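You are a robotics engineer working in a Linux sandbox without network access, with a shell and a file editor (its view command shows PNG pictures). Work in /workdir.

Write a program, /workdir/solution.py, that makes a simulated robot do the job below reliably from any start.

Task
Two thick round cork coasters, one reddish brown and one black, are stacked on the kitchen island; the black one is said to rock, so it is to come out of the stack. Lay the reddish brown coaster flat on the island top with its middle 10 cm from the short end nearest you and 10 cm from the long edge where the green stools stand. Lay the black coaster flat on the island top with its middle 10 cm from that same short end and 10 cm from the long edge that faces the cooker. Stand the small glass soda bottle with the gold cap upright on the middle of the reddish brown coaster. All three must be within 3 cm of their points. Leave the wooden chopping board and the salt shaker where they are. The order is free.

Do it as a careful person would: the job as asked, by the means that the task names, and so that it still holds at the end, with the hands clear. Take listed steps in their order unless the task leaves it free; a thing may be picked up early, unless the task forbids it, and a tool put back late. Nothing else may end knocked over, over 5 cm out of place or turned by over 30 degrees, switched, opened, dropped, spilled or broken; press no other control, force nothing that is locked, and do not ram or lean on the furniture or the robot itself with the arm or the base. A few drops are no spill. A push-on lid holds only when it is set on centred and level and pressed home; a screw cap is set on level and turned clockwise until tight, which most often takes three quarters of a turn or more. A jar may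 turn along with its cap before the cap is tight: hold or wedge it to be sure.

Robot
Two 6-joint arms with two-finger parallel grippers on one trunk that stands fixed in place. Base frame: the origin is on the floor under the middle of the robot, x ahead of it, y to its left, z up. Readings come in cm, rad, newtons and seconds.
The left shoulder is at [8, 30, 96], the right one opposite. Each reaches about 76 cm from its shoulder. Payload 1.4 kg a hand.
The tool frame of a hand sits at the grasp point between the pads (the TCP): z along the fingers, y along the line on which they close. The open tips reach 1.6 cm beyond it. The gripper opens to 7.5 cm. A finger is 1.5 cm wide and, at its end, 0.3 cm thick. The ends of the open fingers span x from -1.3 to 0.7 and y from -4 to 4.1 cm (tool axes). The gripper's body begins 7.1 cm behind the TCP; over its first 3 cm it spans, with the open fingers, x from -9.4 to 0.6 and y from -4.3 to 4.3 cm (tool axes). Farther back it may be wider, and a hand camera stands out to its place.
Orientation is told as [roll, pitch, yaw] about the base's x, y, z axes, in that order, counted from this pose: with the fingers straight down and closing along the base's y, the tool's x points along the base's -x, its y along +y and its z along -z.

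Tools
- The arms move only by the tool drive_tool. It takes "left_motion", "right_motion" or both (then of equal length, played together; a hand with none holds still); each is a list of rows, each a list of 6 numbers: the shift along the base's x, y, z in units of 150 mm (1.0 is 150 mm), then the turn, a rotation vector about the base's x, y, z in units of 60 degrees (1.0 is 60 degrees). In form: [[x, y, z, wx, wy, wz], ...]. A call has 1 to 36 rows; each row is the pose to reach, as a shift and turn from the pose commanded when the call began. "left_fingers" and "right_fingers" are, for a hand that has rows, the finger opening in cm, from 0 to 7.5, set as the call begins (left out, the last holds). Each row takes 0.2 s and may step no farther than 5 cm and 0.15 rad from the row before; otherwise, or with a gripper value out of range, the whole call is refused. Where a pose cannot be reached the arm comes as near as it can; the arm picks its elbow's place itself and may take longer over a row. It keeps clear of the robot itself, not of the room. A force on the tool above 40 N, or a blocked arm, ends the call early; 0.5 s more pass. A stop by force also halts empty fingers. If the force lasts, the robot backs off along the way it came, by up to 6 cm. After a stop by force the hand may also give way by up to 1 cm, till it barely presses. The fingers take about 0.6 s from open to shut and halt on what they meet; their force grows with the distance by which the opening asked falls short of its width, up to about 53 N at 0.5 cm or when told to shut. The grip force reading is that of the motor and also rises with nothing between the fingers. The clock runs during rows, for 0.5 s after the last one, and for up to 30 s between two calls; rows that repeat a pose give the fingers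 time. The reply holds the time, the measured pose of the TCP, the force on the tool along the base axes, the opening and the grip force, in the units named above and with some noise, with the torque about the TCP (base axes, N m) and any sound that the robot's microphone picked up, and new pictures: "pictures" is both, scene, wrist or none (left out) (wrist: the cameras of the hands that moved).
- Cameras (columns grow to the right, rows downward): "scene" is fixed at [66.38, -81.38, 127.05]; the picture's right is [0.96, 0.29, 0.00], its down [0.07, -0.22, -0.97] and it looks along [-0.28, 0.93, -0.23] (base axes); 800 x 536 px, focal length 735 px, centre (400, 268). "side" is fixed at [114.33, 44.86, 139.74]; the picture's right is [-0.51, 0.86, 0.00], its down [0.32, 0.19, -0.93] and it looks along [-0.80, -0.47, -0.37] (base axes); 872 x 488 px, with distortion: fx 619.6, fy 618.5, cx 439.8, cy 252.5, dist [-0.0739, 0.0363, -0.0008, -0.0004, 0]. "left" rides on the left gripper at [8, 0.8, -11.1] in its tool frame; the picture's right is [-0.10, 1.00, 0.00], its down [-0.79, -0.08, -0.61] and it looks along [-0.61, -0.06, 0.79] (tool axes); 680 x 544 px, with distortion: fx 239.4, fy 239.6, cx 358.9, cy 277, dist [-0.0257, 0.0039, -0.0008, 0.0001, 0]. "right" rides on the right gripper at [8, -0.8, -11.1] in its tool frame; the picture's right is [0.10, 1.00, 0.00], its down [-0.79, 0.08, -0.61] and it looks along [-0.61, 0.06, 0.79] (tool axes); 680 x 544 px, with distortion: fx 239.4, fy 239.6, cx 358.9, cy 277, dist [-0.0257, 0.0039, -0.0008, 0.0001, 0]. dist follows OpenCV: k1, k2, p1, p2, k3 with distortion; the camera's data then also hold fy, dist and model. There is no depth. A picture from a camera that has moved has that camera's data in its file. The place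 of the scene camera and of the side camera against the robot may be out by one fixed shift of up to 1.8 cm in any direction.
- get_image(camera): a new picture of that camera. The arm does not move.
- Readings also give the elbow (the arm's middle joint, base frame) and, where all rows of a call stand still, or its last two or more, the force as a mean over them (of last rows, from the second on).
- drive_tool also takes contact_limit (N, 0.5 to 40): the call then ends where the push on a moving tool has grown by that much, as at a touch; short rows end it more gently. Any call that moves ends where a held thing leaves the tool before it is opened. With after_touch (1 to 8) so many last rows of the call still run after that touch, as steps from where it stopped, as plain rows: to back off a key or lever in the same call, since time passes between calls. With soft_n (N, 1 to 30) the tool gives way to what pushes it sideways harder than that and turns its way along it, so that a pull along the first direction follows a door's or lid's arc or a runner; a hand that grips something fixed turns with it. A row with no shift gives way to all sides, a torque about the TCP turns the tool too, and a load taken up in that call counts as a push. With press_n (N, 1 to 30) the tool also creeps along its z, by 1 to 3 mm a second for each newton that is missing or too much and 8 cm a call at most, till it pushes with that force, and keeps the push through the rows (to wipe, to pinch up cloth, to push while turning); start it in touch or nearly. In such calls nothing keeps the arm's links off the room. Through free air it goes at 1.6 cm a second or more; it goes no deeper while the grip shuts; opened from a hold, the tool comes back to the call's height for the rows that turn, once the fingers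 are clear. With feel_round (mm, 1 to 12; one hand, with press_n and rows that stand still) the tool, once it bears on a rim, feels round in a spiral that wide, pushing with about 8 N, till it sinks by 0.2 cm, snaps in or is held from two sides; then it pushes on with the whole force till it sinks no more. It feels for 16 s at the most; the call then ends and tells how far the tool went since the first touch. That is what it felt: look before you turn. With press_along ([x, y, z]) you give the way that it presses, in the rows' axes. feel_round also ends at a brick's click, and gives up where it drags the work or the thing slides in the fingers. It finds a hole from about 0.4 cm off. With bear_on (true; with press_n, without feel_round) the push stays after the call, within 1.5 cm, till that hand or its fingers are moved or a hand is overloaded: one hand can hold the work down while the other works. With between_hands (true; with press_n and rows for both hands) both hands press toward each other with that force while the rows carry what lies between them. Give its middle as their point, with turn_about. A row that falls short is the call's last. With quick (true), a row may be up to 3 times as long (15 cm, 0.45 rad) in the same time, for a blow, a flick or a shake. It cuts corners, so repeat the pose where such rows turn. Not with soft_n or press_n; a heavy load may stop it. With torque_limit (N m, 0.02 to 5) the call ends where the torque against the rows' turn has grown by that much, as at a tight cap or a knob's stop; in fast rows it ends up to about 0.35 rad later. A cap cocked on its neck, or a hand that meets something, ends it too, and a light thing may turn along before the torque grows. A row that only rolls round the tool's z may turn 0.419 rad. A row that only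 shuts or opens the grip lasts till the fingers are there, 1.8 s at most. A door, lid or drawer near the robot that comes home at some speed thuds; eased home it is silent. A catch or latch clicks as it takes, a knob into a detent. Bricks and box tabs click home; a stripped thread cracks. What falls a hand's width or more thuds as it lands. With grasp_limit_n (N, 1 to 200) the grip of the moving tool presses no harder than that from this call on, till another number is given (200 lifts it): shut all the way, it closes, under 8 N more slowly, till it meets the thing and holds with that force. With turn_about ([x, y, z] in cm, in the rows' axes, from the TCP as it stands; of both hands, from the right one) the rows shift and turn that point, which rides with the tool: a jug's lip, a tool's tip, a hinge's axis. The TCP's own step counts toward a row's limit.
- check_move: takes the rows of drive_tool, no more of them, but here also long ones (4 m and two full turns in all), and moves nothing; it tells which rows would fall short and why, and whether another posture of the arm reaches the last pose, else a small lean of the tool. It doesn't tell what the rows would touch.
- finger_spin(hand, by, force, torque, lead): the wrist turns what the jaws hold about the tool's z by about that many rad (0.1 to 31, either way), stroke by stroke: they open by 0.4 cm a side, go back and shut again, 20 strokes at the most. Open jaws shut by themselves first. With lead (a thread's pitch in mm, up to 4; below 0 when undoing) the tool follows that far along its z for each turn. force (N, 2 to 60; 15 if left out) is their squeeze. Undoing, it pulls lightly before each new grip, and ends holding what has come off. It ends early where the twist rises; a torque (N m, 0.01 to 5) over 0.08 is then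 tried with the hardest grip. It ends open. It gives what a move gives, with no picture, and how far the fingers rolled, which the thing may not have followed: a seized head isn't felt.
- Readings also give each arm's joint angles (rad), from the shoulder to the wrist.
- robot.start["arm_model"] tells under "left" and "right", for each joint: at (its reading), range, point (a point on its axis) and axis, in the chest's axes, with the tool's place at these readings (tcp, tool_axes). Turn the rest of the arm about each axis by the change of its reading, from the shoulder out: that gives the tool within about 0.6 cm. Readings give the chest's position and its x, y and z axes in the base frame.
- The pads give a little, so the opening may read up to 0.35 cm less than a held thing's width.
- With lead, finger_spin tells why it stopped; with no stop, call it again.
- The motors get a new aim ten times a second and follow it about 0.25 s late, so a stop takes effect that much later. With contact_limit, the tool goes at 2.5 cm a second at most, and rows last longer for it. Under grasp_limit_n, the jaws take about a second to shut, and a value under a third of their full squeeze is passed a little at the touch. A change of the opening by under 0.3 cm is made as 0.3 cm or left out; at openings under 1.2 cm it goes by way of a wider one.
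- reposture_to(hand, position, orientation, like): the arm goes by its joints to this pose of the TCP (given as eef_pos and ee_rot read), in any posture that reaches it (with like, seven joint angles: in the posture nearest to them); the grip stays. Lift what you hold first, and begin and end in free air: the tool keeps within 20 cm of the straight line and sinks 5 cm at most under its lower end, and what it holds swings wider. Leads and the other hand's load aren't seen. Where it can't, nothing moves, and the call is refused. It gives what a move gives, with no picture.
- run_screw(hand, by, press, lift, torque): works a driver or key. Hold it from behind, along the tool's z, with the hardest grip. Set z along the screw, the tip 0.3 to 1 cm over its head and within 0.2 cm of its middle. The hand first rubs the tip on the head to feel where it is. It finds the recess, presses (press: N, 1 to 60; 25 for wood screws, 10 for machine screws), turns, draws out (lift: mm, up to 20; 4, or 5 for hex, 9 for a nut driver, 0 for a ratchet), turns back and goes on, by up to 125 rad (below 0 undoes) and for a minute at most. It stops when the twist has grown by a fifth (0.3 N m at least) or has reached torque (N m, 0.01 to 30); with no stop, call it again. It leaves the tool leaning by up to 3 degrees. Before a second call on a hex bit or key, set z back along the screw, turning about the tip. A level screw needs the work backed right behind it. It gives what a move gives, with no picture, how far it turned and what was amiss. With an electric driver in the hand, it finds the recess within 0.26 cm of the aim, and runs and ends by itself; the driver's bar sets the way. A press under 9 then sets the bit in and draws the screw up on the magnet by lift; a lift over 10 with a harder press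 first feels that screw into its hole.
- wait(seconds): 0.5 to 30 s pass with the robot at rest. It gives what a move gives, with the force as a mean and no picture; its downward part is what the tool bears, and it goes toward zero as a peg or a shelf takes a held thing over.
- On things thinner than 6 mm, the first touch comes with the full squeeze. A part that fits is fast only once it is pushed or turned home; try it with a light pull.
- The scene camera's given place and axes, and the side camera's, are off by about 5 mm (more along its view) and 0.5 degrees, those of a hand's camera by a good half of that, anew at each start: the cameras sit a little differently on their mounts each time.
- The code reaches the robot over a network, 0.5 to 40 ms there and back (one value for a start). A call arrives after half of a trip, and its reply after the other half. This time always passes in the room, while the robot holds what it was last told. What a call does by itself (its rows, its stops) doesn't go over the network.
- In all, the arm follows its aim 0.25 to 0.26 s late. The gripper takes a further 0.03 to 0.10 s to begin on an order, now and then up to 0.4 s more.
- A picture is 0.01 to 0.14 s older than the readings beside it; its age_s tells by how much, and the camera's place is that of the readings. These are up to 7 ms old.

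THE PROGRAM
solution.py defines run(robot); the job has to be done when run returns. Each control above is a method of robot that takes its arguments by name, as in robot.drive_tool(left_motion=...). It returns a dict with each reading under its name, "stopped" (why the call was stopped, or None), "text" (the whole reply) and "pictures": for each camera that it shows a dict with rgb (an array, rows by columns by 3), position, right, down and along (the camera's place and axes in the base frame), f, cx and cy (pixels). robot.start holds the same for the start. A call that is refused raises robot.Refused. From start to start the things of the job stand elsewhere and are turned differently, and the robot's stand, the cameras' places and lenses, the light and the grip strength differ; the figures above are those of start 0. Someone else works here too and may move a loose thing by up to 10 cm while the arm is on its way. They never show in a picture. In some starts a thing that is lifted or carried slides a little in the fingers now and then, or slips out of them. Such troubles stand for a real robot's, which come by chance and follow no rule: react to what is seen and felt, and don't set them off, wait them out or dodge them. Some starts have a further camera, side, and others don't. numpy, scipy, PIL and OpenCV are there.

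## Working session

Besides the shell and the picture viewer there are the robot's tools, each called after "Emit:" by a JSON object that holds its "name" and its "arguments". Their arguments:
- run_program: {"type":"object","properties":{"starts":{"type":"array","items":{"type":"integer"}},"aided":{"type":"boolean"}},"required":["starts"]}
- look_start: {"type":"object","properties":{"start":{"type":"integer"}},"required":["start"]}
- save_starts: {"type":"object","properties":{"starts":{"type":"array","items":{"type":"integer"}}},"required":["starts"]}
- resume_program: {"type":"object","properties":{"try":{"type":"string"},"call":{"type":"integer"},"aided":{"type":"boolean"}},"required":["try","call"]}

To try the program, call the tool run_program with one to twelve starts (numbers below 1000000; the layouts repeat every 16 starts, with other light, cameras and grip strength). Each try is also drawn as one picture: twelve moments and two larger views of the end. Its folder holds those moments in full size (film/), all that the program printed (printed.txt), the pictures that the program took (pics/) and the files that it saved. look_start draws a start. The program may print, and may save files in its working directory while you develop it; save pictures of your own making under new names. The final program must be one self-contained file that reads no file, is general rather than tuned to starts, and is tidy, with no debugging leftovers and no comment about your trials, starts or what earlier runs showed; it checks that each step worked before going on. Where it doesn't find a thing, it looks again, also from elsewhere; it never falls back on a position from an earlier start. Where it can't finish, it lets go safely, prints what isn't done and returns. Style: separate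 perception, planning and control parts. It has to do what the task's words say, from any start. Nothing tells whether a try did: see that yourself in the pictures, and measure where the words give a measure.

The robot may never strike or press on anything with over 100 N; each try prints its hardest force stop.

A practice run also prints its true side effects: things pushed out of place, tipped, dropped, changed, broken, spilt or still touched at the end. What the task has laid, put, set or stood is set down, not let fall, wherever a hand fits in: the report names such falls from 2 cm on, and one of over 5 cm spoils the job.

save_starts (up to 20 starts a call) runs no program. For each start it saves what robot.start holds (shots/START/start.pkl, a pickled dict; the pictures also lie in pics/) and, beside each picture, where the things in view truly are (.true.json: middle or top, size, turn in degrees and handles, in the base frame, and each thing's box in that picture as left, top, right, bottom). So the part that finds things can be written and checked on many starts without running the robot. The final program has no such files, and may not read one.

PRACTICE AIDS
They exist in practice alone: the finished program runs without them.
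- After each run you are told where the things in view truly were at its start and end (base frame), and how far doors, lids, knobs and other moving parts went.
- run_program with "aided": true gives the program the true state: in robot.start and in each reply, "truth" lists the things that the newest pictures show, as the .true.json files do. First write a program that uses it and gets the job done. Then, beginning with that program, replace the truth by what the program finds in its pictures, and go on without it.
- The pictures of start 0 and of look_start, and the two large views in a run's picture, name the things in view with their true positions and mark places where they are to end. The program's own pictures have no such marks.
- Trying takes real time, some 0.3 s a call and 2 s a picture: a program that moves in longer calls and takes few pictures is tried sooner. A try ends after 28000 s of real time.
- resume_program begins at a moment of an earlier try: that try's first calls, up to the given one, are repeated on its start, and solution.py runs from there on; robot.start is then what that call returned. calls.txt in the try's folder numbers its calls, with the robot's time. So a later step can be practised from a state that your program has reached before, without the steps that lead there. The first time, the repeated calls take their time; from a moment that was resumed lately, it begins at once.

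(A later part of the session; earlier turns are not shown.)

View /workdir/runs/022_start30011/film.png

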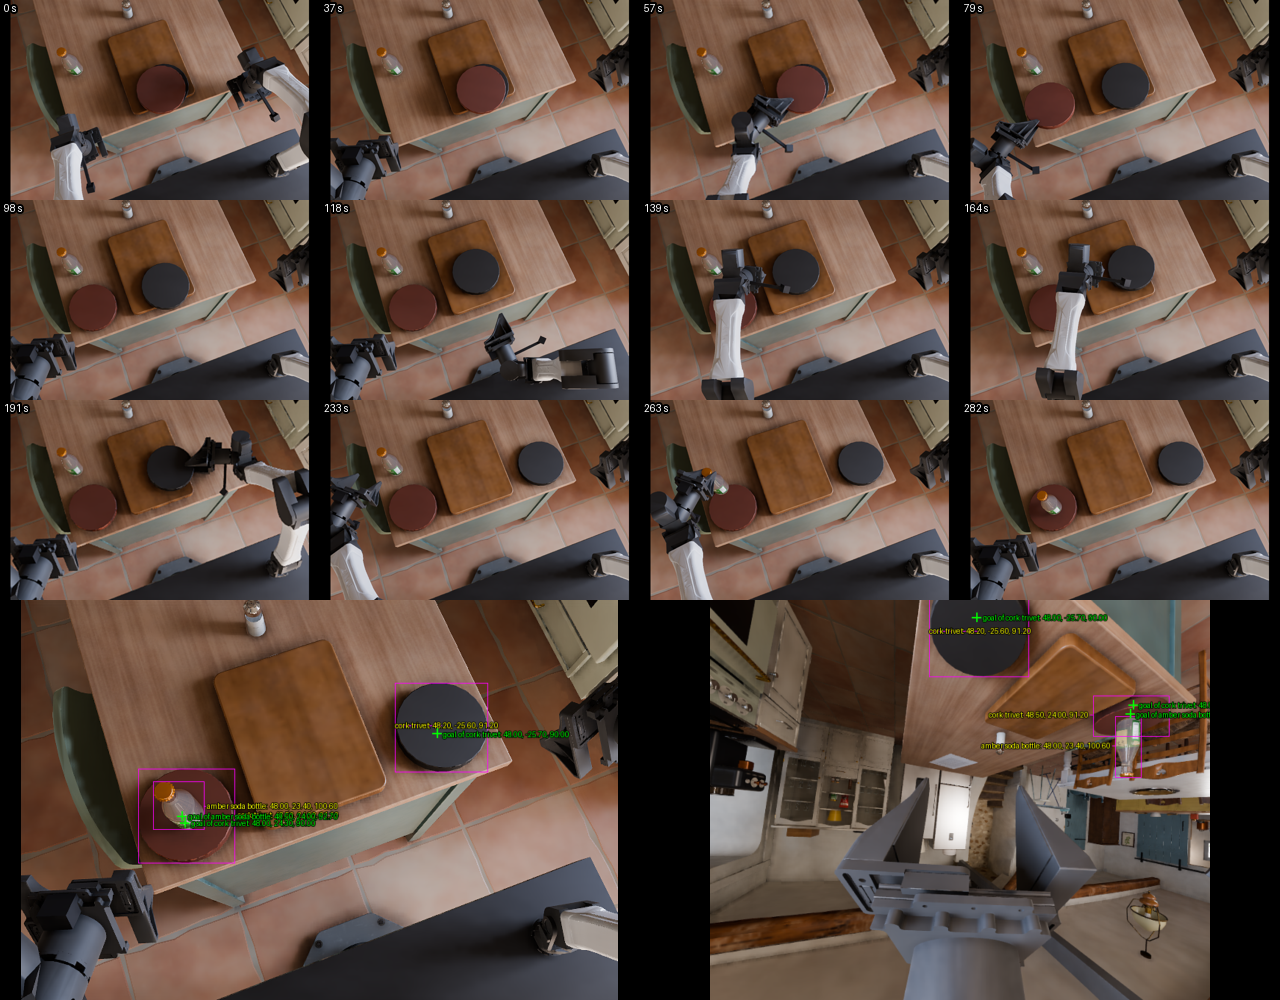

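View /workdir/runs/022_start30000/film.png

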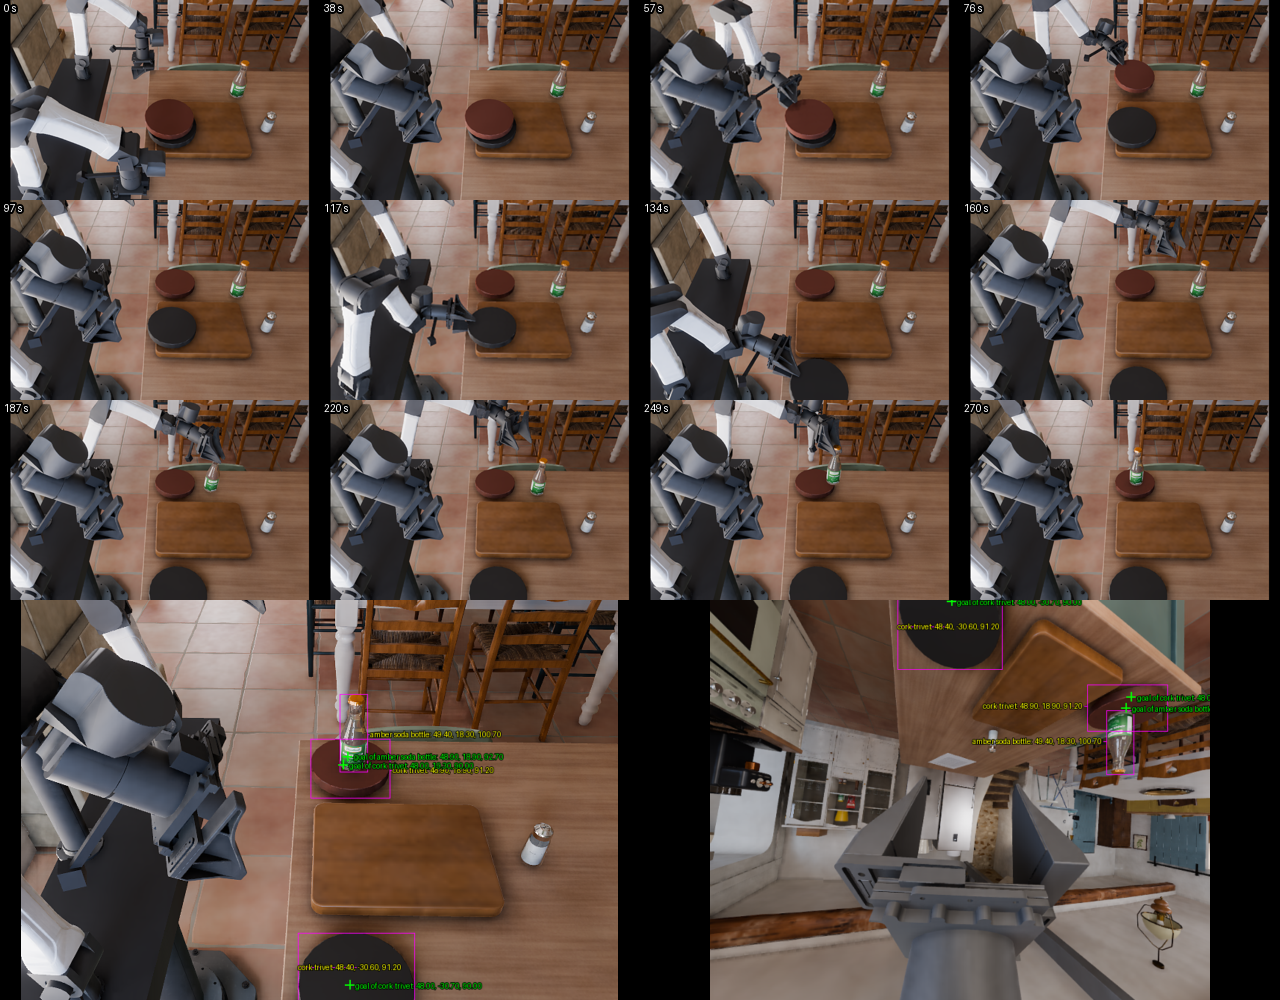

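View /workdir/runs/022_start30007/film.png

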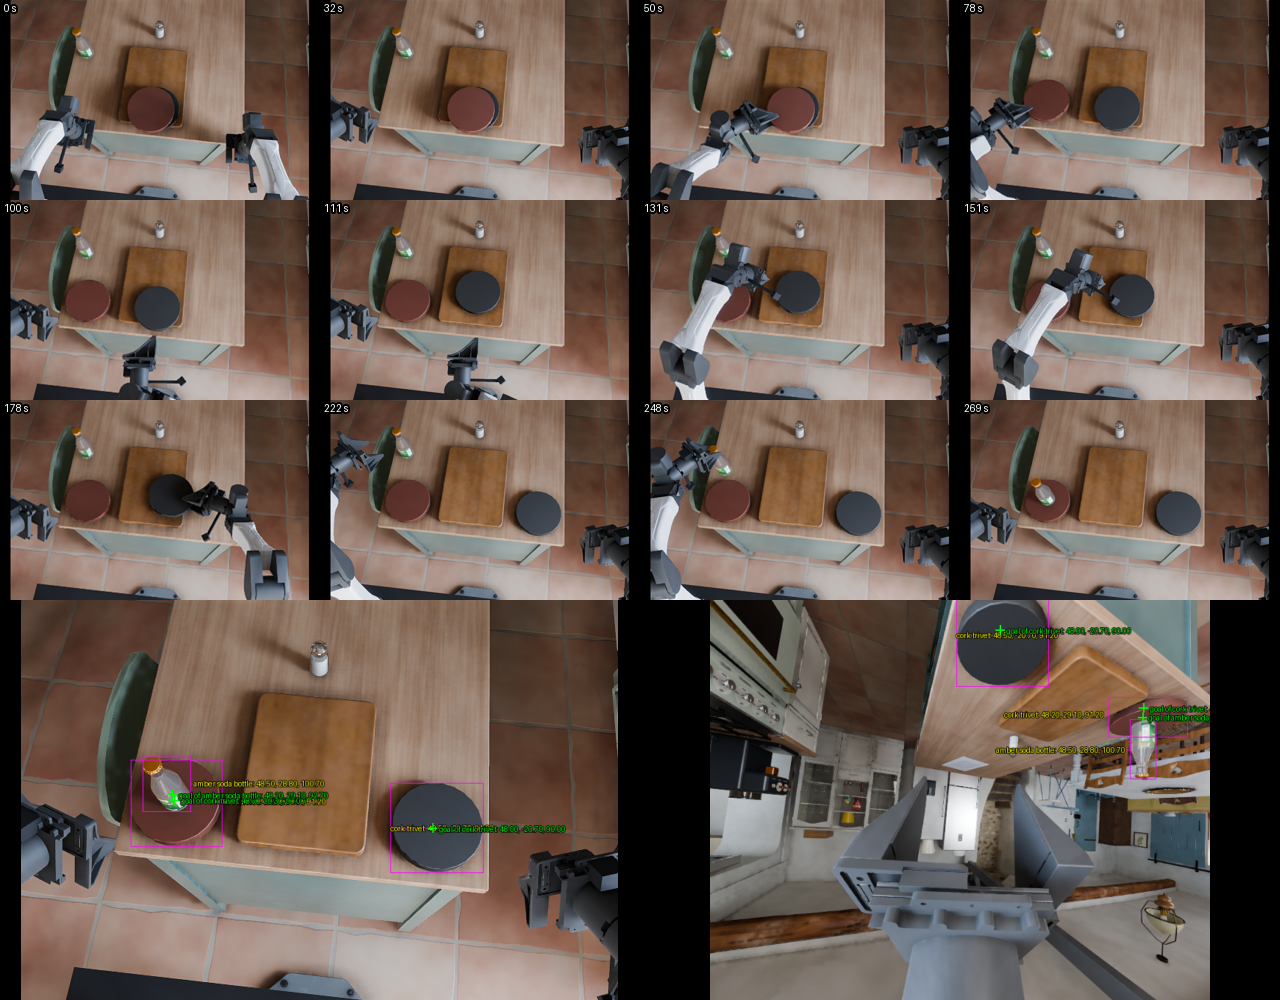

